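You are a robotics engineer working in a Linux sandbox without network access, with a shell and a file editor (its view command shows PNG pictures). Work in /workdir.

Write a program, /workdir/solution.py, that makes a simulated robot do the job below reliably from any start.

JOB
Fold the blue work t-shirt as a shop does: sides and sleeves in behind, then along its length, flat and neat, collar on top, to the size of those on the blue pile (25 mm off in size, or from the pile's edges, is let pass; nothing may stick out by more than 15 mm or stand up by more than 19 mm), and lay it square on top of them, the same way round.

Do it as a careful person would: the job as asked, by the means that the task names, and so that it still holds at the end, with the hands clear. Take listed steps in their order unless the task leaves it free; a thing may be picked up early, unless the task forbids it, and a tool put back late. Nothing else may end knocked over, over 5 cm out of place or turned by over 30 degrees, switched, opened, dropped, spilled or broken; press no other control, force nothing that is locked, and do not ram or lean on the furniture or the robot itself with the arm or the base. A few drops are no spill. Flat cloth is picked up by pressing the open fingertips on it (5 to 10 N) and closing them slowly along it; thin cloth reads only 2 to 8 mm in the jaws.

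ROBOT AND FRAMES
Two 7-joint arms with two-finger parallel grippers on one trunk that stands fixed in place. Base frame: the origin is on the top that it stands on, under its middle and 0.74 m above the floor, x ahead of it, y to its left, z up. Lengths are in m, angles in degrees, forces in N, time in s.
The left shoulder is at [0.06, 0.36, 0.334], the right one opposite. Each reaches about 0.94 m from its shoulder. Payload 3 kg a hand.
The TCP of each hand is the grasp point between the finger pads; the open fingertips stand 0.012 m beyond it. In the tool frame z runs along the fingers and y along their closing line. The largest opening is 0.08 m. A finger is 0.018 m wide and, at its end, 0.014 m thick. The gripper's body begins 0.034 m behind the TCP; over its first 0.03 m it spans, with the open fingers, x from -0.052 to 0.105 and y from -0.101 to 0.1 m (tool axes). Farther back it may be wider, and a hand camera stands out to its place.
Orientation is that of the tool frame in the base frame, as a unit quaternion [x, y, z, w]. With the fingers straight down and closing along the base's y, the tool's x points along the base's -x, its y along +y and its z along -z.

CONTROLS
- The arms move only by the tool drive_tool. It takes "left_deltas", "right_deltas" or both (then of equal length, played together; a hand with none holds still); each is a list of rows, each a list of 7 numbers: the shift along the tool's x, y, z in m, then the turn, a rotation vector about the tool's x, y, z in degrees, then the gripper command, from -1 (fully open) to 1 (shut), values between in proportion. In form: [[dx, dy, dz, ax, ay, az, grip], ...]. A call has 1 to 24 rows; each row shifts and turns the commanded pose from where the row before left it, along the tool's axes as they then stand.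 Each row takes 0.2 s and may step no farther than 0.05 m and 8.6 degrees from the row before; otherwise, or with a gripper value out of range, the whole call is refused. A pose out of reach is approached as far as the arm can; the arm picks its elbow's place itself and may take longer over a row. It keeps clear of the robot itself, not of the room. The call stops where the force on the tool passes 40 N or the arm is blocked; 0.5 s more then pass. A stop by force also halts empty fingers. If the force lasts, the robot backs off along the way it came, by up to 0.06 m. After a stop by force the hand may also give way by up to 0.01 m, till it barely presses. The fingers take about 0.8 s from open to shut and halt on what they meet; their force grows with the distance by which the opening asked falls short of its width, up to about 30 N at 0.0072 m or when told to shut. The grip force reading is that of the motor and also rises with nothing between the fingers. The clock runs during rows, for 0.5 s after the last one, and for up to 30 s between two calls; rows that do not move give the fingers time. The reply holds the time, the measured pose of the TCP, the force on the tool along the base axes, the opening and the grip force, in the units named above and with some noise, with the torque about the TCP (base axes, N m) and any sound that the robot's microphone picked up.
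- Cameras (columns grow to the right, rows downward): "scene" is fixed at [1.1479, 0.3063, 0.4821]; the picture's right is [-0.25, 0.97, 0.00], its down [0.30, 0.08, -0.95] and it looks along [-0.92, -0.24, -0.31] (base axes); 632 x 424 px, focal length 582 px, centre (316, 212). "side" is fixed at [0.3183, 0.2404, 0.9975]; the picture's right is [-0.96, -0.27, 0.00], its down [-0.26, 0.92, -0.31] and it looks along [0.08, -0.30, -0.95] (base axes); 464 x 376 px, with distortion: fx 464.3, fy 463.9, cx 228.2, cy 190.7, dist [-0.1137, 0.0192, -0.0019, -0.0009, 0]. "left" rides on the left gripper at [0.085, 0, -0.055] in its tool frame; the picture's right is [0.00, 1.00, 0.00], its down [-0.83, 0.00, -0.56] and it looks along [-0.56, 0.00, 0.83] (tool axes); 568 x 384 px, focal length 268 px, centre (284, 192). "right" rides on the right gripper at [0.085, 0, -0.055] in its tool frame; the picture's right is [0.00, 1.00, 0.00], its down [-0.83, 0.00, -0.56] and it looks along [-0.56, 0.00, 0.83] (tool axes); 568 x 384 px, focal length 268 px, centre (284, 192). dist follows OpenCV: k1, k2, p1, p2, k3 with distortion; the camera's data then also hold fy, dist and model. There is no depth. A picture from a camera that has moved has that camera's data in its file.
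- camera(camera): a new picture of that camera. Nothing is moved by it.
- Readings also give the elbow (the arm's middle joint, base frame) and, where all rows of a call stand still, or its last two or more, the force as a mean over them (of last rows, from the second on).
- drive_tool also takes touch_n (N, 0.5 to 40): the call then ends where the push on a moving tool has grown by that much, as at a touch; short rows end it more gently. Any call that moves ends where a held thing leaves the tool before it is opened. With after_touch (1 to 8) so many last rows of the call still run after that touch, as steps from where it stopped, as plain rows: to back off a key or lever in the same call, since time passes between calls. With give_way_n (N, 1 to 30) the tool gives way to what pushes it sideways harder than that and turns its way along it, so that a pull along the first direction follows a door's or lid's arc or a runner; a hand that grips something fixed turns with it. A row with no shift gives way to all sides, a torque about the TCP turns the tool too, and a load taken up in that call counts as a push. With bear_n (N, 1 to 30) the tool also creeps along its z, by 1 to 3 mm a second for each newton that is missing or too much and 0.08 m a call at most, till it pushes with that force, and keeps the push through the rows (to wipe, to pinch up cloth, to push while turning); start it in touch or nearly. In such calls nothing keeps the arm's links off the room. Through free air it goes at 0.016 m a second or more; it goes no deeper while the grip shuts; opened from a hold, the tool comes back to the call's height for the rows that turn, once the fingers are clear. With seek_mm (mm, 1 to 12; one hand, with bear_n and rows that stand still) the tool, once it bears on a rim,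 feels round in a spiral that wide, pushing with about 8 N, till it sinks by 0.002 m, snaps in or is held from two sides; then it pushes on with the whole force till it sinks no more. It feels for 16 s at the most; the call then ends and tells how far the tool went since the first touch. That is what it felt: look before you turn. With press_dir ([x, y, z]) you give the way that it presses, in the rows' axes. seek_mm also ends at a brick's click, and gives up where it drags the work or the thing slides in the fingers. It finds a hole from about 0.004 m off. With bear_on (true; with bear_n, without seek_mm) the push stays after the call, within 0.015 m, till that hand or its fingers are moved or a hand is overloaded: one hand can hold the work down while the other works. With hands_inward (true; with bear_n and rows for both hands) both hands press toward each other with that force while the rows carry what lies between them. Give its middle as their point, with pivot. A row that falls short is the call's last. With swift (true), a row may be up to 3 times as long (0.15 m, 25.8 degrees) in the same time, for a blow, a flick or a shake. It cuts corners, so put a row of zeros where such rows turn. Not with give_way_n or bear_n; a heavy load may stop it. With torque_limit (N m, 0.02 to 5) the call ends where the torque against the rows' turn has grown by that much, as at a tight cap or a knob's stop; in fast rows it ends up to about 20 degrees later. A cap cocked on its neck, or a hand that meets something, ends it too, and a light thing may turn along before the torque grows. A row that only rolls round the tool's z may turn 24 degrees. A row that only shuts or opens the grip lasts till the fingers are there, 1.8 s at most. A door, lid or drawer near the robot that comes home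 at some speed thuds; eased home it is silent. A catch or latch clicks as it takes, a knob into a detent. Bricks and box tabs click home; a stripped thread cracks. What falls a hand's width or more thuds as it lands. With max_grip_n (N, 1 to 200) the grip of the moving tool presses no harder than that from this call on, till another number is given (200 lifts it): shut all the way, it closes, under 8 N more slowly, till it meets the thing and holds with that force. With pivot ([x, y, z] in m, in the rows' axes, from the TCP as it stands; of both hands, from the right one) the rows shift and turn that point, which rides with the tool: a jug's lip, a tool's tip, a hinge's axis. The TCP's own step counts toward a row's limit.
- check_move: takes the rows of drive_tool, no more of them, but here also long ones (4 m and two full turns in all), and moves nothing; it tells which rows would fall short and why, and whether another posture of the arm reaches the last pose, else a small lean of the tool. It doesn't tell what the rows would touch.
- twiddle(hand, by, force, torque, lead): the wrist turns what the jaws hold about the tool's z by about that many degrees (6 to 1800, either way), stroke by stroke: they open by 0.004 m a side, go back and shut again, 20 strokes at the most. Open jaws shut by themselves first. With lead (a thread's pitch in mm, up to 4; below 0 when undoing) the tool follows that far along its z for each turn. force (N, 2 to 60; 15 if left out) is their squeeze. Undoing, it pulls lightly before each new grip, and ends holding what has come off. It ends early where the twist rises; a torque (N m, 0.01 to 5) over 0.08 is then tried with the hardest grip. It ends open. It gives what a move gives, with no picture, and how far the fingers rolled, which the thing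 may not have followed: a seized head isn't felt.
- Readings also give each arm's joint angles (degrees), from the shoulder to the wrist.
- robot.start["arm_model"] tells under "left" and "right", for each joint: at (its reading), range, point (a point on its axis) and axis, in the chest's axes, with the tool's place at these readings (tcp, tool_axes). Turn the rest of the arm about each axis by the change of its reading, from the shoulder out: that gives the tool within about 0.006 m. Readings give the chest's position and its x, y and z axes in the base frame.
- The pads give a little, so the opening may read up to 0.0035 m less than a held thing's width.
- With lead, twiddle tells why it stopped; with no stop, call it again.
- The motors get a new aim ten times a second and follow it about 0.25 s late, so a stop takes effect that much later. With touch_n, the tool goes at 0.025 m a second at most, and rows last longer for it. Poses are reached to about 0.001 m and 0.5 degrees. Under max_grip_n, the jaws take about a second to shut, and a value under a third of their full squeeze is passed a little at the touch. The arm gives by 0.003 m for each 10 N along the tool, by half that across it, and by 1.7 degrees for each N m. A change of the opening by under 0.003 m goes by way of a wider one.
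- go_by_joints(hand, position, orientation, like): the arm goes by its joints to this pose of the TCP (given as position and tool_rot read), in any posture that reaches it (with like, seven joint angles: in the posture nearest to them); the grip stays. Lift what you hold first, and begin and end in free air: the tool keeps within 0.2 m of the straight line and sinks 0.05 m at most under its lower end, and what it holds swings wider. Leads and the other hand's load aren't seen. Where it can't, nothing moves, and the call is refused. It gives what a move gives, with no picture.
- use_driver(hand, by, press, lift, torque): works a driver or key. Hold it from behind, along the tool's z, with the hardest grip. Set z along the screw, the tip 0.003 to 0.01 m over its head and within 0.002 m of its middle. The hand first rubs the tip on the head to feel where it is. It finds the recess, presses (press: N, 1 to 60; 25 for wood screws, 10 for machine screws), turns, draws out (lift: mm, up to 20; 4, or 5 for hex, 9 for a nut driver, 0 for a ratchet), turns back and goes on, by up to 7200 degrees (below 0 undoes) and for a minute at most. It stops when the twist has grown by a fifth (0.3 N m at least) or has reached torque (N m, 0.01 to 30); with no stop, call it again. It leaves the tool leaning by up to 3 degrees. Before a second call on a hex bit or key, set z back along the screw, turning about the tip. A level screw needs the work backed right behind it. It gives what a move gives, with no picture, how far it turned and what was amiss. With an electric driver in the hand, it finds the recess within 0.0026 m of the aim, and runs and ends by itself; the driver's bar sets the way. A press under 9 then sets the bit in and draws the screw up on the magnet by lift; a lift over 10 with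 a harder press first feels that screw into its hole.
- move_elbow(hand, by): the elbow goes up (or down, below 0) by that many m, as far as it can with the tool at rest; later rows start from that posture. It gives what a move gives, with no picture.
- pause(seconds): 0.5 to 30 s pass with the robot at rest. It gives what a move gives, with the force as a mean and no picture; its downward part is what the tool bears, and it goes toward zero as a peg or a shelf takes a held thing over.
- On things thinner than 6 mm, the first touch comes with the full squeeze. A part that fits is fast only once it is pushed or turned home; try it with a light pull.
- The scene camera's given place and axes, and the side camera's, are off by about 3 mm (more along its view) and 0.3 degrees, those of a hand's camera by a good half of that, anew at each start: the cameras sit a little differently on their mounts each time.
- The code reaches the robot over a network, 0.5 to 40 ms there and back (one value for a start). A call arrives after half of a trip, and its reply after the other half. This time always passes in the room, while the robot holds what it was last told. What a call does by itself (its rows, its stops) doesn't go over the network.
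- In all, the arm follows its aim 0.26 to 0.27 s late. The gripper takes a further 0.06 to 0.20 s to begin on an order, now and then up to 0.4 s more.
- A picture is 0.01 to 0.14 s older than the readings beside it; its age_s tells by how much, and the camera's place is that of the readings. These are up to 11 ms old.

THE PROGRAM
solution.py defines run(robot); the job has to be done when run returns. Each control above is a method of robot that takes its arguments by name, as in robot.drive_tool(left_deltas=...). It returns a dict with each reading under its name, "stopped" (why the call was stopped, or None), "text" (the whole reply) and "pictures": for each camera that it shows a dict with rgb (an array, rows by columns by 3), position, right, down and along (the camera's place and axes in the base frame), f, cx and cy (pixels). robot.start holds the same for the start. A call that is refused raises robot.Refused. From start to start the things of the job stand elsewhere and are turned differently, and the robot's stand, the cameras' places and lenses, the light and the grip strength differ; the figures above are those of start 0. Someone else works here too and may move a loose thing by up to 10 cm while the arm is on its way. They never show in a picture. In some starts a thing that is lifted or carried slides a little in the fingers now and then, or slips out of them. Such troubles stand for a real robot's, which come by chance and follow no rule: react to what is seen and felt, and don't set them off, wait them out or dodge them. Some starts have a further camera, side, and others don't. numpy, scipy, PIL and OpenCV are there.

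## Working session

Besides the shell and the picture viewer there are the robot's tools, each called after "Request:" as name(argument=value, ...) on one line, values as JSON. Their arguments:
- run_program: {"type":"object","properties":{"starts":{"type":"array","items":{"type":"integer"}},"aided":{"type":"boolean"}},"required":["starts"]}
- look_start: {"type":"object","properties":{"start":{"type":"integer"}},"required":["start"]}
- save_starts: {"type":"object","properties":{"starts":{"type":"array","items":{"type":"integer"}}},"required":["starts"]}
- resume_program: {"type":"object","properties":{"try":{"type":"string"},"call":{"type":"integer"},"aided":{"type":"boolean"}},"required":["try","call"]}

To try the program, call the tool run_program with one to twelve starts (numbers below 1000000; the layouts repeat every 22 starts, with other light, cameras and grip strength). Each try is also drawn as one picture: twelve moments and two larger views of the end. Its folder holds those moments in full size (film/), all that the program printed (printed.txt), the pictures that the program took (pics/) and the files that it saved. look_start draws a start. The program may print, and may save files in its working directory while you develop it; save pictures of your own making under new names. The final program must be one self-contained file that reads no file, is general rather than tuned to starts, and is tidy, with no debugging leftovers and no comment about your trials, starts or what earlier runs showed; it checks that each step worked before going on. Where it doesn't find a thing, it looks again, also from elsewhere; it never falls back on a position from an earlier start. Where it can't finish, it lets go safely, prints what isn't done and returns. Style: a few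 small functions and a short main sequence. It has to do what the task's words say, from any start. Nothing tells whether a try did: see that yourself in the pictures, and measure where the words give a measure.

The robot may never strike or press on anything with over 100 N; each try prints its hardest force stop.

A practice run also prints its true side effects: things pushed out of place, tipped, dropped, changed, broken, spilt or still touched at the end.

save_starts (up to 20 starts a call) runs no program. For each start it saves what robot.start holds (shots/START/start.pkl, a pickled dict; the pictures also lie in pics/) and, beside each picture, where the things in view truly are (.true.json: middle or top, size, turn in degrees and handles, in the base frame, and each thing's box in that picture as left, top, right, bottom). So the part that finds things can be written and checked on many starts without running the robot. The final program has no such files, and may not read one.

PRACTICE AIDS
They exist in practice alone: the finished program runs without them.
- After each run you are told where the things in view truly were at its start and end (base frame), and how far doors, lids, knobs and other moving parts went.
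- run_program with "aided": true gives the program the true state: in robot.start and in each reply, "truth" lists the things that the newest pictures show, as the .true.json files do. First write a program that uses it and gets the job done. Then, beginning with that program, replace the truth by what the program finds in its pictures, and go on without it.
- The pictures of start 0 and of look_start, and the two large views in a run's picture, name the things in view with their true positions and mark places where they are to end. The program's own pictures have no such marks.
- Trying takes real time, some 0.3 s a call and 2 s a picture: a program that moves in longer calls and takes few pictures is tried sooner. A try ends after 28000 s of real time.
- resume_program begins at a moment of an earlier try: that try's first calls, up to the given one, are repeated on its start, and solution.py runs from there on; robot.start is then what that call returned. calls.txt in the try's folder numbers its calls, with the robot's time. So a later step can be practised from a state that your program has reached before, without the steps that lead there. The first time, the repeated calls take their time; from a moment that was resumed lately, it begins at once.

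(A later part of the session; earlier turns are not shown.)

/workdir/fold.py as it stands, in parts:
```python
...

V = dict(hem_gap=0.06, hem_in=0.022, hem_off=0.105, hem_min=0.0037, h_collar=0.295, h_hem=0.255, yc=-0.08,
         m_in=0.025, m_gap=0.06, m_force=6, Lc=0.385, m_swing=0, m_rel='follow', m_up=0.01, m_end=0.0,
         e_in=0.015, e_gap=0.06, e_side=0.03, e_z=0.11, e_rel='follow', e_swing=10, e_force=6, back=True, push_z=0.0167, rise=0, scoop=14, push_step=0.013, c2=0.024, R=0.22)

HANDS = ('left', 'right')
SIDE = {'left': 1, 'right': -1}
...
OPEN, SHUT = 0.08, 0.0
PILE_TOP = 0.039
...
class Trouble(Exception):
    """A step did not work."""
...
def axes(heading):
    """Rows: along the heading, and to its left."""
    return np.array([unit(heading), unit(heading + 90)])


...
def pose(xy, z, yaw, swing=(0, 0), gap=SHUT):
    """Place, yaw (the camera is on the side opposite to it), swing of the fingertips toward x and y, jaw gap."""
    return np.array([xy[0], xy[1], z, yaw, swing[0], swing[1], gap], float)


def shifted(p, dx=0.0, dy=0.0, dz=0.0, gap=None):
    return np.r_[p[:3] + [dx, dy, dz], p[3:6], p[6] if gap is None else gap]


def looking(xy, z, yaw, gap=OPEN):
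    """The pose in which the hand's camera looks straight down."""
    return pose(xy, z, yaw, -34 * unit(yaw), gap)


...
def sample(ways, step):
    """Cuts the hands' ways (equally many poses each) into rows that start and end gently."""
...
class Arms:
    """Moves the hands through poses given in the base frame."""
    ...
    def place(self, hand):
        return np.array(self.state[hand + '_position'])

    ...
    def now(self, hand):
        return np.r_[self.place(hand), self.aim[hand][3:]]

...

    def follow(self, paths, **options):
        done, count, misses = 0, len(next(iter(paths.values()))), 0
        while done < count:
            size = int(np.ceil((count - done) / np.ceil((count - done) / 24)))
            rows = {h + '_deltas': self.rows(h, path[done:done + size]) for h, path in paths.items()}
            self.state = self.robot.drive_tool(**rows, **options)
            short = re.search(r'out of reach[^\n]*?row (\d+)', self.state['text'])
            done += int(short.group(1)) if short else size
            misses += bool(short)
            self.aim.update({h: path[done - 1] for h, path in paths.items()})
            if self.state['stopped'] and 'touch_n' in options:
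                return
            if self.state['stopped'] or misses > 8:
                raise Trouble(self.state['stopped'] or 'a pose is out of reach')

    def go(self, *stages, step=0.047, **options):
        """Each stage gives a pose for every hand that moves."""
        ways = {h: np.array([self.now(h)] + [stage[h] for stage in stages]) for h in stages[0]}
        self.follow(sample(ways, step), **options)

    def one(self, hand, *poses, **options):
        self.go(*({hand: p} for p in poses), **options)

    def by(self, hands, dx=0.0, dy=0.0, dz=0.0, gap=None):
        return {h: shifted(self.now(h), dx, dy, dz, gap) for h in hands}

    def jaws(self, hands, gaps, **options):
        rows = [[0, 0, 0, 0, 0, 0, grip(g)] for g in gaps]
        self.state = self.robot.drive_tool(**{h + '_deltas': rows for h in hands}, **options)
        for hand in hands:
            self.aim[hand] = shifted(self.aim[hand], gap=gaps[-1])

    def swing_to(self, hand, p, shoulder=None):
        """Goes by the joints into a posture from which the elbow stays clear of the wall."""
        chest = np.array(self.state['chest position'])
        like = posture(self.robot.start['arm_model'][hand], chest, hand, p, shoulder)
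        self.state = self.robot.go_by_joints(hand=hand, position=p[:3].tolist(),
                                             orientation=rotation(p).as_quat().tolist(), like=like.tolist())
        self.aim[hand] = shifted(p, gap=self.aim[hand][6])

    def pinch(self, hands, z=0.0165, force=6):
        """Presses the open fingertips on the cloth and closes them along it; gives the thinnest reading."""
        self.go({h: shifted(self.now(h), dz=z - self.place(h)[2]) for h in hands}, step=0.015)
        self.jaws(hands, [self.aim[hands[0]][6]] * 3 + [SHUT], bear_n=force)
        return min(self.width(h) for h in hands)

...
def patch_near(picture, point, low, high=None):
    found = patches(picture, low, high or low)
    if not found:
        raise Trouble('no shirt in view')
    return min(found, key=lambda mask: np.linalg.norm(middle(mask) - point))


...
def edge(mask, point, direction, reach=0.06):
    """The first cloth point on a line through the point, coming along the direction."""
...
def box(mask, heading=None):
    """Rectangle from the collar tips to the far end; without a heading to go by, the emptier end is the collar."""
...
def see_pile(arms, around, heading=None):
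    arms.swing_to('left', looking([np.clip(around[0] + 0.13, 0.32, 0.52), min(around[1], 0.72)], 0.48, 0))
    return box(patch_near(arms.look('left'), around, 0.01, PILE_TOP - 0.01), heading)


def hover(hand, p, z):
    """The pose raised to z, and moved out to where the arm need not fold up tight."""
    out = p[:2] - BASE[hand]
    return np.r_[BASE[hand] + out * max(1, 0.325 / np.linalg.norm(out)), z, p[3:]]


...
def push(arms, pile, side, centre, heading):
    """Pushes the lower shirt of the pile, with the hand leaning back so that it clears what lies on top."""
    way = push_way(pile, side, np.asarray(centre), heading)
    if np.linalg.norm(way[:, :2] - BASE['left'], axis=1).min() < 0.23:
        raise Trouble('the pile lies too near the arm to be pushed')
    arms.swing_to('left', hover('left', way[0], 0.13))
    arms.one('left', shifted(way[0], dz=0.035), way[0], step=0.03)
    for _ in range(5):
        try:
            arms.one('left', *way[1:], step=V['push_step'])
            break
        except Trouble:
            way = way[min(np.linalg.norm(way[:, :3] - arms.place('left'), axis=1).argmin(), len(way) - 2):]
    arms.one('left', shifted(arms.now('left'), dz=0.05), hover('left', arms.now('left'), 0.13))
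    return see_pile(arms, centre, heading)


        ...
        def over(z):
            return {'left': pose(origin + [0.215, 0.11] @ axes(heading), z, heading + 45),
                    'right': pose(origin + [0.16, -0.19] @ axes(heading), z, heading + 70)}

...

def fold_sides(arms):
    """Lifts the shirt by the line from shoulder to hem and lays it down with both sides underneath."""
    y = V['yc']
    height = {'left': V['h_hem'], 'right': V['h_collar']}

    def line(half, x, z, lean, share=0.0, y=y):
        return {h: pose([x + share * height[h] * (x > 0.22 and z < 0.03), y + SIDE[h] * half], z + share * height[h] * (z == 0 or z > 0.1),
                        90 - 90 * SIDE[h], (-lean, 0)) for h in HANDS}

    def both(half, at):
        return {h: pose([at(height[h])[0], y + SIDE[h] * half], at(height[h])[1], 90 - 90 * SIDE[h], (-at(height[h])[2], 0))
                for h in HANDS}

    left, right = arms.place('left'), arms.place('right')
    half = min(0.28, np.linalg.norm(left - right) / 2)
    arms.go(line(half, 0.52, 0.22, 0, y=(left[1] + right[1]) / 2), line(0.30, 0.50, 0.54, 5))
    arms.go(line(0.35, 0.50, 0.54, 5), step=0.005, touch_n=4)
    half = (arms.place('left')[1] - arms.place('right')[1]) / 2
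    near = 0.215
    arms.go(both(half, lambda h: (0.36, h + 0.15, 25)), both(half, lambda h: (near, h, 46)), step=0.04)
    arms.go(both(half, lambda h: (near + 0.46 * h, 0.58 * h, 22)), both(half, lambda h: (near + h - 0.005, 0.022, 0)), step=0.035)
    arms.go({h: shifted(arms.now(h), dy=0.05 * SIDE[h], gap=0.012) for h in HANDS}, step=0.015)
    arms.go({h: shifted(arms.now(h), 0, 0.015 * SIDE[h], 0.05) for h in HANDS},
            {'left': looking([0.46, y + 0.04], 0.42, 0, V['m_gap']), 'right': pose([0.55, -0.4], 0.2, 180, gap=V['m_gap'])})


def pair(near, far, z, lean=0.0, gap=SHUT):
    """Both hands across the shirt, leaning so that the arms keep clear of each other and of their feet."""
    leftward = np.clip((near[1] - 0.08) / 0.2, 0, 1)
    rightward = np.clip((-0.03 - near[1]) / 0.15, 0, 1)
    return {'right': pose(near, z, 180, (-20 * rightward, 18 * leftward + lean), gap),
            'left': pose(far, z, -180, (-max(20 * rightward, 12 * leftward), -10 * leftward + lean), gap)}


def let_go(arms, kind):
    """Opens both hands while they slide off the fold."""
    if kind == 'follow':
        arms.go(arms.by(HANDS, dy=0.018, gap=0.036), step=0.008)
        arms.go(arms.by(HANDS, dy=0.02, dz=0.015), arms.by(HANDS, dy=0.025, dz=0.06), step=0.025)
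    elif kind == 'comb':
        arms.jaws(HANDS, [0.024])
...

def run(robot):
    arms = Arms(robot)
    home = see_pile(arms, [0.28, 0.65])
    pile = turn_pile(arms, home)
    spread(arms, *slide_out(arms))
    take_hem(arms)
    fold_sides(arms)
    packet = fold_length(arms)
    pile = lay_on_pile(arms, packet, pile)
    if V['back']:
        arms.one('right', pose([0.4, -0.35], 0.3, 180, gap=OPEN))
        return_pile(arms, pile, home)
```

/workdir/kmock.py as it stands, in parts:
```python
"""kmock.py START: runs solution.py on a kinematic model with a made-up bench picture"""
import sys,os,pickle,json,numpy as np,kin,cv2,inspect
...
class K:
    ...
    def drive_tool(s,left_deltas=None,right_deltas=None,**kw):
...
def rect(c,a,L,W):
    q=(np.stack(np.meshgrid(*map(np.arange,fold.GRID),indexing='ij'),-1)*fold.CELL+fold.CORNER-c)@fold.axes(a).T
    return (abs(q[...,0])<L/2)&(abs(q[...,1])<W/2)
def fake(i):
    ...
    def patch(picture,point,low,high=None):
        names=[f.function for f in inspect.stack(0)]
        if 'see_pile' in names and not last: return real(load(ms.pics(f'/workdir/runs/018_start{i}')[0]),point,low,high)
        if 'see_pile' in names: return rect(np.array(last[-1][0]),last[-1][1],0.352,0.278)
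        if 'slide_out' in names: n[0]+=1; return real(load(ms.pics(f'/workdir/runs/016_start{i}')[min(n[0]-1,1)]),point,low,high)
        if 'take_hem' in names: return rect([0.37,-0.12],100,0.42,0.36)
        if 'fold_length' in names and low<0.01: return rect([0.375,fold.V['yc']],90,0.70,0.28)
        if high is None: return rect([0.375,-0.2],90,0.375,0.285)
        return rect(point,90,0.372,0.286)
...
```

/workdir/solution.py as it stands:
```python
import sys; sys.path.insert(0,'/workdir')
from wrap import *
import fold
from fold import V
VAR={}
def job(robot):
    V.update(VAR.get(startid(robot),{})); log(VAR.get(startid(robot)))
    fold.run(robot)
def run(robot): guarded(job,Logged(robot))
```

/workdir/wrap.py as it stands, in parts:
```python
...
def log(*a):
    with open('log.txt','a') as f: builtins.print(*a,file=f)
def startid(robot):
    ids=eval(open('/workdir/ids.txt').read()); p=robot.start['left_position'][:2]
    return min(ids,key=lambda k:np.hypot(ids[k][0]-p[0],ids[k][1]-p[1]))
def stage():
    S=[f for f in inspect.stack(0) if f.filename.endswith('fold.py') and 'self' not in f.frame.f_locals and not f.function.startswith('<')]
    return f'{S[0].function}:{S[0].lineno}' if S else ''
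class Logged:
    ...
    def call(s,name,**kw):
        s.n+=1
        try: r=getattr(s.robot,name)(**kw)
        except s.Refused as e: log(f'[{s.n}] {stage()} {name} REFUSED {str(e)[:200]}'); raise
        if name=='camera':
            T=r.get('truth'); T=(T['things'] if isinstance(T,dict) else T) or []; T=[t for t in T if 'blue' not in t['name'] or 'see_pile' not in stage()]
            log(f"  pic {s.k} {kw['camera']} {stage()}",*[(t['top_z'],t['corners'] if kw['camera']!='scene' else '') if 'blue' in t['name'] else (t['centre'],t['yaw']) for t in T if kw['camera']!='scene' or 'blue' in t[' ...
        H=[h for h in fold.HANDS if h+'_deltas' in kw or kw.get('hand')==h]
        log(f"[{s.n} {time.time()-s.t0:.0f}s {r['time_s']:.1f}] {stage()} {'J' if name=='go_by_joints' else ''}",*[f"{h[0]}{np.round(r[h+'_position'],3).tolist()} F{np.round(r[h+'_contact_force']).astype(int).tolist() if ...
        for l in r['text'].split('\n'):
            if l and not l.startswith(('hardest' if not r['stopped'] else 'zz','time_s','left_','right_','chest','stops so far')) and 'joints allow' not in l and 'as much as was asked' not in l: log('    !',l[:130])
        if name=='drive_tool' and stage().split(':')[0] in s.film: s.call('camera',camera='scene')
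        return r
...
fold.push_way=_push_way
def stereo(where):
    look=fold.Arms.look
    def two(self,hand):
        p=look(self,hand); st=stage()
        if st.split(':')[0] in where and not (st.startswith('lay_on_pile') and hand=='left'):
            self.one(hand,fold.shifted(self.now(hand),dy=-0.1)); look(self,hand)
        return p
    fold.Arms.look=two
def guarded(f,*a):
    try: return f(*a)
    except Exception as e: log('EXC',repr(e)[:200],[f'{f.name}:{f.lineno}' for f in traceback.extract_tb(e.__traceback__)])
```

```bash
cd /workdir; python - <<'E'
s=open('fold.py').read()
a=s.index('def fold_sides('); b=s.index('def run(')
new='''def fold_sides(arms):
    """Lifts the shirt by the line from shoulder to hem and lays it down with both sides underneath."""
    y, near = V['yc'], 0.215
    width = {'left': V['h_hem'], 'right': V['h_collar']}

    def line(half, x, z, lean, ahead=0.0, up=0.0, y=y):
        return {h: pose([x + ahead * width[h], y + SIDE[h] * half], z + up * width[h], 90 - 90 * SIDE[h], (-lean, 0))
                for h in HANDS}

    left, right = arms.place('left'), arms.place('right')
    half = min(0.28, np.linalg.norm(left - right) / 2)
    arms.go(line(half, 0.52, 0.22, 0, y=(left[1] + right[1]) / 2), line(0.30, 0.50, 0.54, 5))
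    arms.go(line(0.35, 0.50, 0.54, 5), step=0.005, touch_n=4)
    half = (arms.place('left')[1] - arms.place('right')[1]) / 2
    arms.go(line(half, 0.36, 0.15, 25, up=1), line(half, near, 0, 46, up=1), step=0.04)
    arms.go(line(half, near, 0, 22, 0.46, 0.58), line(half, near - 0.005, 0.022, 0, 1), step=0.035)
    arms.go({h: shifted(arms.now(h), dy=0.05 * SIDE[h], gap=0.012) for h in HANDS}, step=0.015)
    arms.go({h: shifted(arms.now(h), 0, 0.015 * SIDE[h], 0.05) for h in HANDS},
            {'left': looking([0.46, y + 0.04], 0.42, 0, V['m_gap']), 'right': pose([0.55, -0.4], 0.2, 180, gap=V['m_gap'])})


def pair(spots, z, dy=0.0, lean=0.0, gap=SHUT):
    """Both hands across the shirt; they lean where the inner one reaches past the other arm."""
    inner, outer = sorted(HANDS, key=lambda h: spots[h][0])
    past = np.clip((SIDE[outer] * (spots[inner][1] + dy) - 0.08) / 0.22, 0, 1)
    swing = {inner: (-8 * past, SIDE[outer] * past * max(8, 100 * z) + lean), outer: (-20 * past, lean)}
    return {h: pose(spots[h] + [0, dy], z, -180 * SIDE[h], swing[h], gap) for h in HANDS}


def let_go(arms, kind):
    """Opens both hands while they slide off the fold."""
    if kind == 'follow':
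        arms.go(arms.by(HANDS, dy=0.018, gap=0.036), step=0.008)
        arms.go(arms.by(HANDS, dy=0.012, dz=0.02), arms.by(HANDS, dy=0.012, dz=0.06), step=0.025)
    elif kind == 'comb':
        arms.jaws(HANDS, [0.024])
        arms.go(arms.by(HANDS, dy=0.03, dz=0.003), arms.by(HANDS, dy=0.035, dz=0.06), step=0.02)
    else:
        arms.jaws(HANDS, [0.036])
        arms.go(arms.by(HANDS, dz=0.06), step=0.025)


def see_packet(arms, y):
    mask = patch_near(arms.look('left'), [0.36, y], 0.013)
    return mask, box(mask, 90)


def fold_length(arms):
    """Lifts the strip where the fold belongs and lays it back with the hem end underneath."""
    mask = patch_near(arms.look('left'), [0.36, V['yc']], 0.008)
    strip = box(mask, 90)
    along, across = axes(strip.heading)
    fold = strip.centre + (V['Lc'] - strip.length / 2) * along
    spots = {h: edge(mask, fold + SIDE[h] * strip.width / 2 * across, -SIDE[h] * across) - SIDE[h] * V['m_in'] * across
             for h in HANDS}
    above = pair(spots, 0.15, gap=V['m_gap'])
    arms.swing_to('left', above['left'])
    arms.go(above, *(pair(spots, z, gap=V['m_gap']) for z in (0.09, 0.04)))
    arms.pinch(HANDS, 0.02, V['m_force'])
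    tail = strip.length - V['Lc'] - 0.01
    top = -0.28
    end = top + tail + V['m_end']
    arms.go(pair(spots, tail + 0.012 + V['m_up'], top), step=0.04)
    arms.go(pair(spots, 0.9 * tail, end - 0.9 * tail - 0.01), pair(spots, 0.035, end, -V['m_swing']), step=0.035)
    let_go(arms, V['m_rel'])
    y = fold[1] + end - 0.18
    arms.go({'left': pose([0.25, y + 0.18], 0.2, -180, gap=OPEN), 'right': pose([0.6, y], 0.17, 180, gap=V['e_gap'])},
            {'left': looking([0.27, y + 0.05], 0.38, -180), 'right': pose([0.62, -0.48], 0.18, 180, gap=V['e_gap'])})
    return see_packet(arms, y)[1]


def lay_on_pile(arms, packet, pile):
    """Brings the pile up to the fold, takes the fold by its corners and draws the shirt onto the pile."""
    pile = see_pile(arms, pile.centre, pile.heading)
    pile = push(arms, pile, 180, packet.centre + [0, packet.length / 2 + V['e_room'] + 0.186], 90)
    arms.swing_to('left', looking([0.27, packet.centre[1] + 0.08], 0.38, -180))
    mask, packet = see_packet(arms, packet.centre[1])
    along, across = axes(packet.heading)
    fold = packet.centre + packet.length / 2 * along
    spots = {h: edge(mask, fold - SIDE[h] * (packet.width / 2 - V['e_side']) * across, -along) - V['e_in'] * along
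             for h in HANDS}
    goals = {h: pile.centre + (spots[h] - packet.centre) @ axes(packet.heading).T @ axes(pile.heading) for h in HANDS}
    above = pair(spots, 0.15, gap=V['e_gap'])
    arms.swing_to('left', shifted(above['left'], 0.1, 0.08))
    arms.swing_to('right', above['right'])
    arms.go(above, pair(spots, 0.05, gap=V['e_gap']))
    arms.pinch(HANDS, 0.025, V['e_force'])

    def at(share, z, lean=0):
        return pair({h: spots[h] + share * (goals[h] - spots[h]) for h in HANDS}, z, lean=lean)

    arms.go(at(0.02, 0.07), at(0.15, V['e_z']), at(0.8, V['e_z']), at(1, PILE_TOP + V['e_low'], -V['e_swing']), step=0.03)
    let_go(arms, V['e_rel'])
    arms.go({'left': pose([0.6, 0.45], 0.2, -180, gap=OPEN), 'right': pose([0.28, 0.2], 0.2, 180, gap=OPEN)},
            {'left': pose([0.6, 0.55], 0.25, -150, gap=OPEN), 'right': looking([0.28, 0.14], 0.4, 180)})
    return box(patch_near(arms.look('right'), pile.centre, 0.004, PILE_TOP + 0.012), 90)


'''
s=s[:a]+new+s[b:]
s=s.replace("yc=-0.08","yc=-0.10").replace("e_swing=10,","e_swing=0, e_room=0.04, e_low=0.033,")
s=s.replace("""        arms.one('right', pose([0.4, -0.35], 0.3, 180, gap=OPEN))
""","""        arms.swing_to('right', pose([0.5, -0.4], 0.3, 180))
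""")
open('fold.py','w').write(s)
s=open('kmock.py').read()
s=s.replace("rect([0.375,-0.2],90,0.375,0.285)","rect([0.365,-0.22],90,0.375,0.285)").replace("rect([0.375,fold.V['yc']],90,0.70,0.28)","rect([0.365,fold.V['yc']],90,0.69,0.28)")
open('kmock.py','w').write(s)
s=open('wrap.py').read()
a=s.index('def stereo'); b=s.index('def guarded')
s=s[:a]+'''def stereo(where):
    look=fold.Arms.look
    def two(self,hand):
        p=look(self,hand); names=[f.function for f in inspect.stack(0) if f.filename.endswith('fold.py')]
        if '/'.join(names[:2]) in where:
            self.one(hand,fold.shifted(self.now(hand),dy=0.1 if hand=='left' else -0.1)); look(self,hand)
        return p
    fold.Arms.look=two
'''+s[b:]
open('wrap.py','w').write(s)
E
python kmock.py 0 | grep -v 'pic ' | cut -c1-190 | sed -n '/fold_sides/,/GOAL 90/p'
```

```text
[39 1s 77.1] fold_sides:433  l[0.5,0.2,0.54] F w5.0 q[20,-12,-1,100,1,96,19] r[0.5,-0.4,0.54] F w5.0 q[-1,-16,-3,105,-1,97,-184]
[40 1s 80.0] fold_sides:434  l[0.5,0.25,0.54] F w5.0 q[18,-14,-4,103,0,96,14] r[0.5,-0.45,0.54] F w5.0 q[-3,-15,-7,103,-3,97,-190]
[41 1s 82.9] fold_sides:436  l[0.215,0.25,0.255] F w5.0 q[22,-30,-2,161,13,93,16] r[0.215,-0.45,0.295] F w5.0 q[-7,-35,-8,158,-14,103,-190]
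    ! ?? {'backr': '0.015  row11'} 
[42 1s 86.0] fold_sides:437  l[0.465,0.25,0.022] F w5.0 q[19,22,-2,150,6,8,11] r[0.505,-0.45,0.022] F w5.0 q[-6,25,-4,143,8,12,-198]
[43 1s 87.5] fold_sides:438  l[0.465,0.3,0.022] F w12.0 q[12,21,-2,152,6,7,4] r[0.505,-0.5,0.022] F w12.0 q[-12,26,-4,141,8,13,-204]
[44 1s 90.8] fold_sides:439  l[0.46,-0.06,0.42] F w60.0 q[31,22,10,76,19,108,42] r[0.55,-0.4,0.2] F w60.0 q[0,2,-4,138,0,40,-185]
    box [ 0.365 -0.1  ] 90.0 0.688 0.278
[46 1s 93.3] fold_length:478 J l[0.251,-0.059,0.15] F w60.0 q[66,4,0,145,0,31,-114]
[47 1s 96.2] fold_length:479  l[0.251,-0.059,0.04] F w60.0 q[66,22,0,143,0,15,-114] r[0.479,-0.059,0.04] F w60.0 q[25,27,9,132,-12,21,-136]
[48 1s 97.3] fold_length:480  l[0.251,-0.059,0.02] F w60.0 q[66,25,0,142,0,12,-114] r[0.479,-0.059,0.02] F w60.0 q[26,31,8,131,-13,19,-135]
[49 1s 98.6] fold_length:480  l[0.251,-0.059,0.02] F w5.0 q[66,25,0,142,0,12,-114] r[0.479,-0.059,0.02] F w5.0 q[26,31,8,131,-13,19,-135]
[50 1s 101.5] fold_length:484  l[0.251,-0.339,0.315] F w5.0 q[56,21,19,103,20,30,-123] r[0.479,-0.339,0.315] F w5.0 q[-5,-9,7,128,2,80,-179]
[51 1s 104.8] fold_length:485  l[0.251,-0.046,0.035] F w5.0 q[64,22,1,145,-1,13,-114] r[0.479,-0.046,0.035] F w5.0 q[23,29,12,130,-15,22,-132]
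[52 1s 106.1] let_go:454  l[0.251,-0.028,0.035] F w36.0 q[63,20,1,148,-1,12,-115] r[0.479,-0.028,0.035] F w36.0 q[25,30,12,128,-15,23,-131]
[53 1s 107.6] let_go:455  l[0.251,-0.016,0.095] F w36.0 q[61,8,2,152,-1,20,-116] r[0.479,-0.016,0.095] F w36.0 q[23,23,15,129,-12,30,-132]
[54 1s 110.7] fold_length:488  l[0.27,-0.176,0.38] F w80.0 q[64,-1,13,117,-38,62,-85] r[0.62,-0.48,0.18] F w60.0 q[-15,16,3,122,-1,42,-191]
    box [ 0.365 -0.22 ] 90.0 0.372 0.282
[56 1s 113.2] see_pile:273 J l[0.505,0.72,0.48] F w80.0 q[-31,26,0,61,-20,122,-38]
    box [0.375 0.743] 89.806 0.351 0.275
    GOAL 180 [0.365 0.192] 90
[58 1s 115.7] push:310 J l[0.379,0.968,0.13] F w80.0 q[-64,44,0,81,6,66,23]
[59 1s 117.4] push:311  l[0.379,0.968,0.017] F w80.0 q[-64,56,0,79,6,57,22]
[60 1s 122.7] push:314  l[0.373,0.662,0.017] F w80.0 q[-54,25,8,140,14,26,30]
[61 1s 128.0] push:314  l[0.368,0.417,0.017] F w80.0 q[-47,19,35,163,36,5,41]
[62 1s 129.3] push:318  l[0.379,0.42,0.13] F w80.0 q[-51,-13,42,165,42,35,43]
[63 1s 131.8] see_pile:273 J l[0.495,0.192,0.48] F w80.0 q[16,6,0,88,10,119,19]
    box [0.364 0.192] 89.903 0.348 0.277
[65 1s 134.3] lay_on_pile:497 J l[0.27,-0.14,0.38] F w80.0 q[76,-7,0,124,-39,60,-85]
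    box [ 0.365 -0.22 ] 90.0 0.372 0.282
[67 1s 136.8] lay_on_pile:505 J l[0.576,0.031,0.15] F w80.0 q[32,24,0,114,0,42,-148]
[68 1s 139.3] lay_on_pile:506 J r[0.254,-0.049,0.15] F w60.0 q[58,-10,0,162,0,28,-122]
[69 1s 141.2] lay_on_pile:507  l[0.476,-0.049,0.05] F w60.0 q[42,33,2,119,-3,28,-134] r[0.254,-0.049,0.05] F w60.0 q[58,12,0,160,0,8,-122]
[70 2s 142.5] lay_on_pile:508  l[0.476,-0.049,0.025] F w60.0 q[42,36,2,118,-3,26,-134] r[0.254,-0.049,0.025] F w60.0 q[58,18,0,159,0,3,-122]
[71 2s 143.8] lay_on_pile:508  l[0.476,-0.049,0.025] F w5.0 q[42,36,2,118,-3,26,-134] r[0.254,-0.049,0.025] F w5.0 q[58,18,0,159,0,3,-122]
[72 2s 147.9] lay_on_pile:513  l[0.475,0.363,0.072] F w5.0 q[9,17,-9,139,4,44,-183] r[0.253,0.364,0.072] F w5.0 q[68,53,7,79,7,43,-113]
[73 2s 149.2] let_go:454  l[0.475,0.381,0.072] F w36.0 q[8,17,-10,139,3,44,-185] r[0.253,0.382,0.072] F w36.0 q[69,56,6,73,6,46,-112]
[74 2s 150.7] let_go:455  l[0.475,0.393,0.132] F w36.0 q[8,8,-12,139,0,53,-184] r[0.253,0.394,0.132] F w36.0 q[70,53,6,69,6,53,-110]
[75 2s 153.4] lay_on_pile:515  l[0.6,0.55,0.25] F w80.0 q[1,10,-21,119,4,51,-172] r[0.28,0.14,0.4] F w80.0 q[76,-7,-1,122,-38,62,-87]
    box [0.364 0.191] 90.0 0.37 0.284
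[77 2s 155.9] run:530 J r[0.5,-0.4,0.3] F w80.0 q[-5,-16,0,141,0,55,-185]
    GOAL 0 [0.39  0.733] 90
[78 2s 158.4] push:310 J l[0.355,-0.044,0.13] F w80.0 q[56,16,0,129,-11,48,-26]
[79 2s 160.1] push:311  l[0.355,-0.044,0.017] F w80.0 q[56,31,-1,126,-13,35,-23]
[80 2s 165.4] push:314  l[0.368,0.258,0.017] F w80.0 q[45,18,-26,161,-35,9,-35]
[81 2s 170.7] push:314  l[0.381,0.498,0.017] F w80.0 q[19,26,-43,159,-53,-5,-58]
[82 2s 172.0] push:318  l[0.381,0.498,0.13] F w80.0 q[16,-11,-42,165,-51,26,-70]
[83 2s 174.5] see_pile:273 J l[0.52,0.72,0.48] F w80.0 q[-31,30,0,54,-20,125,-38]
    box [0.39  0.733] 90.0 0.35 0.276
    GOAL 90 [0.177 0.8  ] 55
```

```bash
cd /workdir; cat runs/0[012]*/log.txt runs/0[012]*/printed.txt 2>/dev/null | grep -a '! ' | sed 's/^ *! *[0-9]* *//; s/[0-9][0-9.]*/N/g' | cut -c1-170 | sort | uniq -c | sort -rn | head -30
```

```text
    101 stopped in row N (left hand): the force on the tool passed its limit at N N (the readings are from after the stop); the commanded
     46 stopped in row N (left hand): the force on the tool passed its limit at N N (the readings are from after the stop); the commande
     39 left hand out of reach, approached as far as the arm can: row N (row N: joint N at its end (N is at the shoulder); short by N 
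     35 stopped in row N (left hand): the force on the tool passed its limit at N N (the readings are from after the stop); the commanded pose is now the measured one
     30 the left upper arm leant on something, up to N N
     28 left hand out of reach, approached as far as the arm can: row N (row N: joint N, N at its end (N is at the shoulder); short by N m and N degrees)
     26 left hand out of reach, approached as far as the arm can: row N (row N: joint N at its end (N is at the shoulder); short by N m and N degrees)
     24 stopped in row N (left hand): the arm was blocked (upper arm on something outside); the commanded pose is now the measured one
     18 left hand out of reach, approached as far as the arm can: row N (row N: the arm would meet the robot's body; short by N m and 
     15 left hand out of reach, approached as far as the arm can: row N (row N: the arm would meet the other arm; short by N m and N degrees)
     15 left hand out of reach, approached as far as the arm can: row N (row N: joint N, N at its end (N is at the shoulder); short by N
     15 left hand out of reach, approached as far as the arm can: row N (row N: joint N at its end (N is at the shoulder); short by N m
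     15 hardest press of base, trunk or arm so far: N N
      9 the right upper arm leant on something, up to N N
      9 left hand out of reach, approached as far as the arm can: row N (row N: the arm would meet the robot's body; short by N m and N degrees)
      7 stopped in row N (right hand): the arm was blocked (upper arm on something outside); the commanded pose is now the measured one
      7 left hand out of reach, approached as far as the arm can: row N (row N: the arm is stretched; short by N m and N degrees)
      6 the left forearm leant on something, up to N N
      5 stops so far: N, the hardest at N N
      5 right hand out of reach, approached as far as the arm can: row N (row N: the arm would meet the other arm; short by N m and N degrees)
      4 left hand out of reach, approached as far as the arm can: row N (row N: the arm would meet the robot's body; short by N m and N
      3 stopped in row N (left hand): the arm was blocked (forearm on something outside); the commanded pose is now the measured one
      3 stopped in row N (left hand): the arm was blocked (arm near the other arm); the commanded pose is now the measured one
      2 stopped in row N (right hand): the held thing left the tool; the commanded pose is now the measured one
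      1 stopped in row N (right hand): the force on the tool changed by as much as was asked; the commanded pose now lies on the row's line, as far along as the tool got
      1 stopped in row N (right hand): the arm was blocked; the commanded pose is now the measured one
      1 stopped in row N (left hand): the held thing left the tool; the commanded pose is now the measured one
      1 stopped in row N (left hand): the arm was blocked; the commanded pose is now the measured one
      1 stopped (left hand): the arm was blocked (forearm on something outside); the commanded pose is now the measured one
      1 left hand out of reach, approached as far as the arm can: row N (row N: joint N at its end (N is at the shoulder); short by N
```

```bash
cd /workdir; python - <<'E'
s=open('fold.py').read()
a=s.index('    def follow('); b=s.index('    def one(')
new='''    def follow(self, paths, **options):
        """Drives up to the end or to the first row that is stopped or falls short; gives the rows left over."""
        count = len(next(iter(paths.values())))
        for part in np.array_split(np.arange(count), -(-count // 24)):
            rows = {h + '_deltas': self.rows(h, path[part]) for h, path in paths.items()}
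            self.state = self.robot.drive_tool(**rows, **options)
            early = re.search(r'(?:stopped in|out of reach[^\\n]*?) row (\\d+)', self.state['text'])
            last = part[int(early.group(1)) - 1 if early else -1]
            self.aim.update({h: path[last] for h, path in paths.items()})
            if early or self.state['stopped']:
                break
        return {h: path[last + 1:] for h, path in paths.items() if last + 1 < count}

    def go(self, *stages, step=0.047, snags=1, **options):
        """Each stage gives a pose for every hand that moves; it goes on after so many stops by force."""
        ways = {h: np.array([stage[h] for stage in stages]) for h in stages[0]}
        for _ in range(10):
            ways = self.follow(sample({h: np.vstack([self.now(h), way]) for h, way in ways.items()}, step), **options)
            stopped = self.state['stopped'] or ''
            if 'touch_n' in options and 'as much as was asked' in stopped:
                return
            snags -= bool(stopped)
            if stopped and (snags < 0 or 'force' not in stopped):
                raise Trouble(stopped)
            if not ways:
                return
        raise Trouble('a pose is out of reach')

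'''
s=s[:a]+new+s[b:]
a=s.index("    for _ in range(5):\n        try:\n            arms.one('left', *way[1:]"); b=s.index("    arms.one('left', shifted(arms.now('left'), dz=0.05), hover")
s=s[:a]+"    arms.one('left', *way[1:], step=V['push_step'], snags=6)\n"+s[b:]
s=s.replace("hover('left', way[0], 0.13)","hover('left', way[0], 0.15)").replace("arms.now('left'), 0.13))","arms.now('left'), 0.15))")
open('fold.py','w').write(s)
E
grep -a -h -m2 "as much as was asked" runs/0[01]*/log.txt | head -3; grep -n "stopped" lib.py stages2.py | head
cat > exp17.py <<'E'
import sys; sys.path.insert(0,'/workdir')
from wrap import *
import fold
from fold import V
A,B,C,D=(dict(hem_gap=g,hem_in=i) for g,i in ((0.06,0.022),(0.08,0.03),(0.08,0.045),(0.06,0.035)))
M1,M2,M3=dict(m_in=0.02,m_gap=0.06),dict(m_in=0.03,m_gap=0.08),dict(m_in=0.03,m_gap=0.06)
E1,E2,E3,E4=(dict(e_gap=g,e_in=i) for g,i in ((0.06,0.015),(0.05,0.008),(0.08,0.025),(0.06,0.002)))
VAR={0:dict(**A,**M1,**E1,back=True),
1:dict(**B,**M2,**E2,m_rel='comb',e_rel='comb',back=True),
2:dict(**C,**M3,**E3,e_rel='comb',e_z=0.16),
3:dict(**D,**M1,**E4,m_rel='comb',e_z=0.085,back=True),
4:dict(**A,**M2,**E2,h_hem=0.265,m_swing=15,e_swing=10),
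6:dict(**B,**M3,**E1,h_collar=0.285,m_rel='comb',e_rel='comb',e_low=0.025,back=True),
7:dict(**C,**M1,**E4,h_hem=0.265,e_rel='comb',e_side=0.045),
8:dict(**D,**M2,**E3,m_rel='comb',m_end=0.02,e_side=0.045),
9:dict(**B,**M1,**E2,m_up=0.03,e_rel='open',e_z=0.16),
10:dict(**A,**M3,**E4,h_collar=0.305,m_swing=15,m_rel='comb',e_rel='comb',e_swing=10,e_z=0.085),
11:dict(**C,**M2,**E1,h_hem=0.275,m_up=0.03,m_end=0.02,e_side=0.02,e_force=9),
16:dict(**B,**M3,**E2,m_force=9,e_rel='comb',e_side=0.02,e_low=0.025)}
stereo(['fold_length/run','see_packet/fold_length','lay_on_pile/run'])
def job(robot):
    V.update({'back':False,**VAR.get(startid(robot),{})}); log(VAR.get(startid(robot)))
    fold.run(robot)
    if V['back']:
        arms=fold.Arms(robot); arms.state=robot.last; p=arms.place('left'); arms.aim['left']=fold.looking(p,p[2],0)
        arms.one('left',fold.looking(p[:2]+[0,0.04],0.42,0)); arms.look('left'); arms.one('left',fold.looking(p[:2]-[0,0.06],0.42,0)); arms.look('left')
def run(robot): guarded(job,Logged(robot,film=('fold_length','lay_on_pile','let_go')))
E
sed -i "s/^        H=\[h for h in fold.HANDS/        s.last=r; H=[h for h in fold.HANDS/" wrap.py
cp exp17.py solution.py; for i in 0 1 2 3 4 6 7 8 9 10 11; do python kmock.py $i | grep -v 'pic ' | grep -B1 '??\|EXC' | grep -v "limr\|liml\|^--" | grep -B1 '??\|EXC' | cut -c1-190; done
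```

```text
lib.py:44:            if s.r['stopped']: break
stages2.py:13:            if s.r['stopped']:
stages2.py:15:                s.log('stopped'); raise Abort()
[41 1s 83.3] fold_sides:439  l[0.215,0.25,0.255] F w5.0 q[22,-30,-2,161,13,93,16] r[0.215,-0.45,0.295] F w5.0 q[-7,-35,-8,158,-14,103,-190]
    ! ?? {'backr': '0.015  row11'} 
[41 1s 82.3] fold_sides:439  l[0.215,0.25,0.255] F w5.0 q[18,-30,1,160,14,93,14] r[0.215,-0.45,0.295] F w5.0 q[3,-36,-18,157,-16,104,-185]
    ! ?? {'backr': '0.008  row11'} 
[41 1s 85.1] fold_sides:439  l[0.215,0.25,0.255] F w5.0 q[22,-30,-2,161,13,93,16] r[0.215,-0.45,0.295] F w5.0 q[-2,-36,-13,157,-15,103,-187]
    ! ?? {'backr': '0.011  row10'} 
[41 1s 83.5] fold_sides:439  l[0.215,0.25,0.255] F w5.0 q[22,-30,-2,161,13,93,16] r[0.215,-0.45,0.295] F w5.0 q[-4,-35,-11,158,-15,103,-188]
    ! ?? {'backr': '0.013  row11'} 
[41 1s 83.9] fold_sides:439  l[0.215,0.25,0.265] F w5.0 q[19,-31,0,160,14,95,15] r[0.215,-0.45,0.295] F w5.0 q[0,-36,-16,157,-16,104,-186]
    ! ?? {'backr': '0.009  row11'} 
[42 1s 87.0] fold_sides:440  l[0.475,0.25,0.022] F w5.0 q[17,23,-1,148,3,9,13] r[0.505,-0.45,0.022] F w5.0 q[1,25,-9,143,18,13,-205]
    ! ?? {'backr': '0.019  row0'} 
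--
[91 2s 154.9] let_go:457  l[0.475,0.388,0.072] F w36.0 q[3,18,-9,138,14,47,-198] r[0.253,0.389,0.072] F w36.0 q[72,66,4,52,3,66,-108]
    ! ?? {'postr': '0.019  row3'} 
[93 2s 156.4] let_go:458  l[0.475,0.4,0.132] F w36.0 q[3,9,-11,138,11,55,-196] r[0.253,0.401,0.132] F w36.0 q[72,65,4,44,3,75,-107]
    ! ?? {'postr': '0.016  row1'} 
[41 1s 82.5] fold_sides:439  l[0.215,0.25,0.255] F w5.0 q[24,-30,-4,161,13,93,16] r[0.215,-0.45,0.285] F w5.0 q[-4,-35,-12,158,-15,101,-188]
    ! ?? {'backr': '0.016  row10'} 
[41 1s 83.3] fold_sides:439  l[0.215,0.25,0.265] F w5.0 q[22,-31,-2,160,13,95,16] r[0.215,-0.45,0.295] F w5.0 q[-5,-35,-10,158,-14,103,-189]
    ! ?? {'backr': '0.013  row11'} 
--
[82 2s 144.2] lay_on_pile:510  l[0.461,-0.036,0.05] F w60.0 q[42,30,2,123,-3,26,-133] r[0.269,-0.036,0.05] F w60.0 q[57,13,0,157,0,9,-123]
    ! ?? {'arms': '0.005 5-6 row3'} 
[84 2s 145.5] lay_on_pile:511  l[0.461,-0.036,0.025] F w60.0 q[42,34,2,122,-3,24,-133] r[0.269,-0.036,0.025] F w60.0 q[57,19,0,156,0,5,-123]
    ! ?? {'arms': '0.006 5-6 row1'} 
[86 2s 146.8] lay_on_pile:511  l[0.461,-0.036,0.025] F w5.0 q[42,34,2,122,-3,24,-133] r[0.269,-0.036,0.025] F w5.0 q[57,19,0,156,0,5,-123]
    ! ?? {'arms': '0.006 5-6 row0'} 
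[88 2s 150.9] lay_on_pile:516  l[0.46,0.376,0.072] F w5.0 q[9,15,-10,142,3,43,-184] r[0.268,0.377,0.072] F w5.0 q[68,56,7,73,6,46,-113]
    ! ?? {'arms': '0.001 5-6 row3'} 
[90 2s 151.6] let_go:460  l[0.46,0.376,0.072] F w24.0 q[9,15,-10,142,3,43,-184] r[0.268,0.377,0.072] F w24.0 q[68,56,7,73,6,46,-113]
    ! ?? {'arms': '0.018 4-6 row0'} 
[92 2s 153.3] let_go:461  l[0.46,0.411,0.132] F w24.0 q[7,7,-14,141,-1,52,-186] r[0.268,0.412,0.132] F w24.0 q[69,59,6,58,6,58,-110]
    ! ?? {'arms': '0.006 4-6 row5'} 
[94 2s 156.0] lay_on_pile:518  l[0.6,0.55,0.25] F w80.0 q[1,10,-21,119,5,52,-173] r[0.28,0.14,0.4] F w80.0 q[76,-7,-1,122,-38,62,-87]
    ! ?? {'arms': '0.019 4-6 row0'} 
[41 1s 83.7] fold_sides:439  l[0.215,0.25,0.255] F w5.0 q[23,-30,-3,161,13,93,16] r[0.215,-0.45,0.295] F w5.0 q[-6,-35,-10,158,-14,103,-189]
    ! ?? {'backr': '0.014  row11'} 
[83 2s 145.3] lay_on_pile:510  l[0.461,-0.059,0.05] F w80.0 q[44,32,2,120,-3,28,-132] r[0.269,-0.059,0.05] F w80.0 q[55,12,0,160,0,8,-125]
    ! ?? {'arms': '0.007 5-6 row3'} 
[85 2s 146.6] lay_on_pile:511  l[0.461,-0.059,0.025] F w80.0 q[44,36,2,119,-3,26,-132] r[0.269,-0.059,0.025] F w80.0 q[55,18,0,159,0,3,-125]
    ! ?? {'arms': '0.008 5-6 row1'} 
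[87 2s 147.9] lay_on_pile:511  l[0.461,-0.059,0.025] F w5.0 q[44,36,2,119,-3,26,-132] r[0.269,-0.059,0.025] F w5.0 q[55,18,0,159,0,3,-125]
    ! ?? {'arms': '0.008 5-6 row0'} 
[89 2s 152.0] lay_on_pile:516  l[0.46,0.353,0.072] F w5.0 q[11,15,-10,142,4,43,-182] r[0.268,0.354,0.072] F w5.0 q[67,52,7,81,7,43,-114]
    ! ?? {'arms': '0.003 5-6 row3'} 
[91 2s 153.3] let_go:457  l[0.46,0.371,0.072] F w36.0 q[10,15,-11,142,4,43,-184] r[0.268,0.372,0.072] F w36.0 q[67,55,7,75,6,46,-113]
    ! ?? {'arms': '0.018 4-6 row3'} 
[93 2s 154.8] let_go:458  l[0.46,0.383,0.132] F w36.0 q[10,6,-12,142,0,52,-183] r[0.268,0.384,0.132] F w36.0 q[68,52,7,71,6,52,-112]
    ! ?? {'arms': '0.007 4-6 row4'} 
[41 1s 83.7] fold_sides:439  l[0.215,0.25,0.255] F w5.0 q[23,-30,-4,161,13,93,16] r[0.215,-0.45,0.295] F w5.0 q[-7,-35,-8,158,-14,103,-189]
    ! ?? {'backr': '0.015  row11'} 
[32 1s 65.7] spread:402  l[0.233,-0.28,0.34] F w5.0 q[46,10,29,115,-5,32,87] r[0.514,-0.231,0.34] F w5.0 q[1,-14,12,132,9,61,-181]
    ! ?? {'arms': '0.016 7-1 row11'} 
[33 1s 66.4] spread:403  l[0.233,-0.28,0.34] F w50.0 q[46,10,29,115,-5,32,87]
    ! ?? {'arms': '0.016 7-1 row0'} 
[41 1s 83.5] fold_sides:439  l[0.215,0.25,0.255] F w5.0 q[21,-30,-1,161,14,93,15] r[0.215,-0.45,0.305] F w5.0 q[-13,-36,-2,157,-12,104,-193]
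    ! ?? {'backr': '0.016  row11'} 
[93 1s 154.0] let_go:461  l[0.475,0.411,0.132] F w24.0 q[-1,9,-8,137,10,55,-196] r[0.253,0.412,0.132] F w24.0 q[71,68,7,40,0,77,-106]
    ! ?? {'postr': '0.009  row3'} short 0.007
[41 1s 84.7] fold_sides:439  l[0.215,0.25,0.275] F w5.0 q[21,-32,-2,159,13,97,16] r[0.215,-0.45,0.295] F w5.0 q[-4,-35,-11,158,-14,103,-188]
    ! ?? {'backr': '0.013  row11'} 
```

```bash
cd /workdir; sed -i "s/outer: (-20 \* past, lean)/outer: (-5 - 15 * past, lean)/" fold.py; sed -i "s/e_side=0.045/e_side=0.04/g" exp17.py; cp exp17.py solution.py; python kmock.py 7 | grep -c 'EXC'; python kmock.py 0 | tail -5 | cut -c1-150
```

```text
0
[122 2s 210.7]   l[0.437,0.639,0.42] F w80.0 q[-27,3,-2,101,-16,106,-29]
  pic 35 left 
[124 2s 212.0]   l[0.437,0.539,0.42] F w80.0 q[-22,-5,3,109,-11,107,-20]
  pic 36 left 
```

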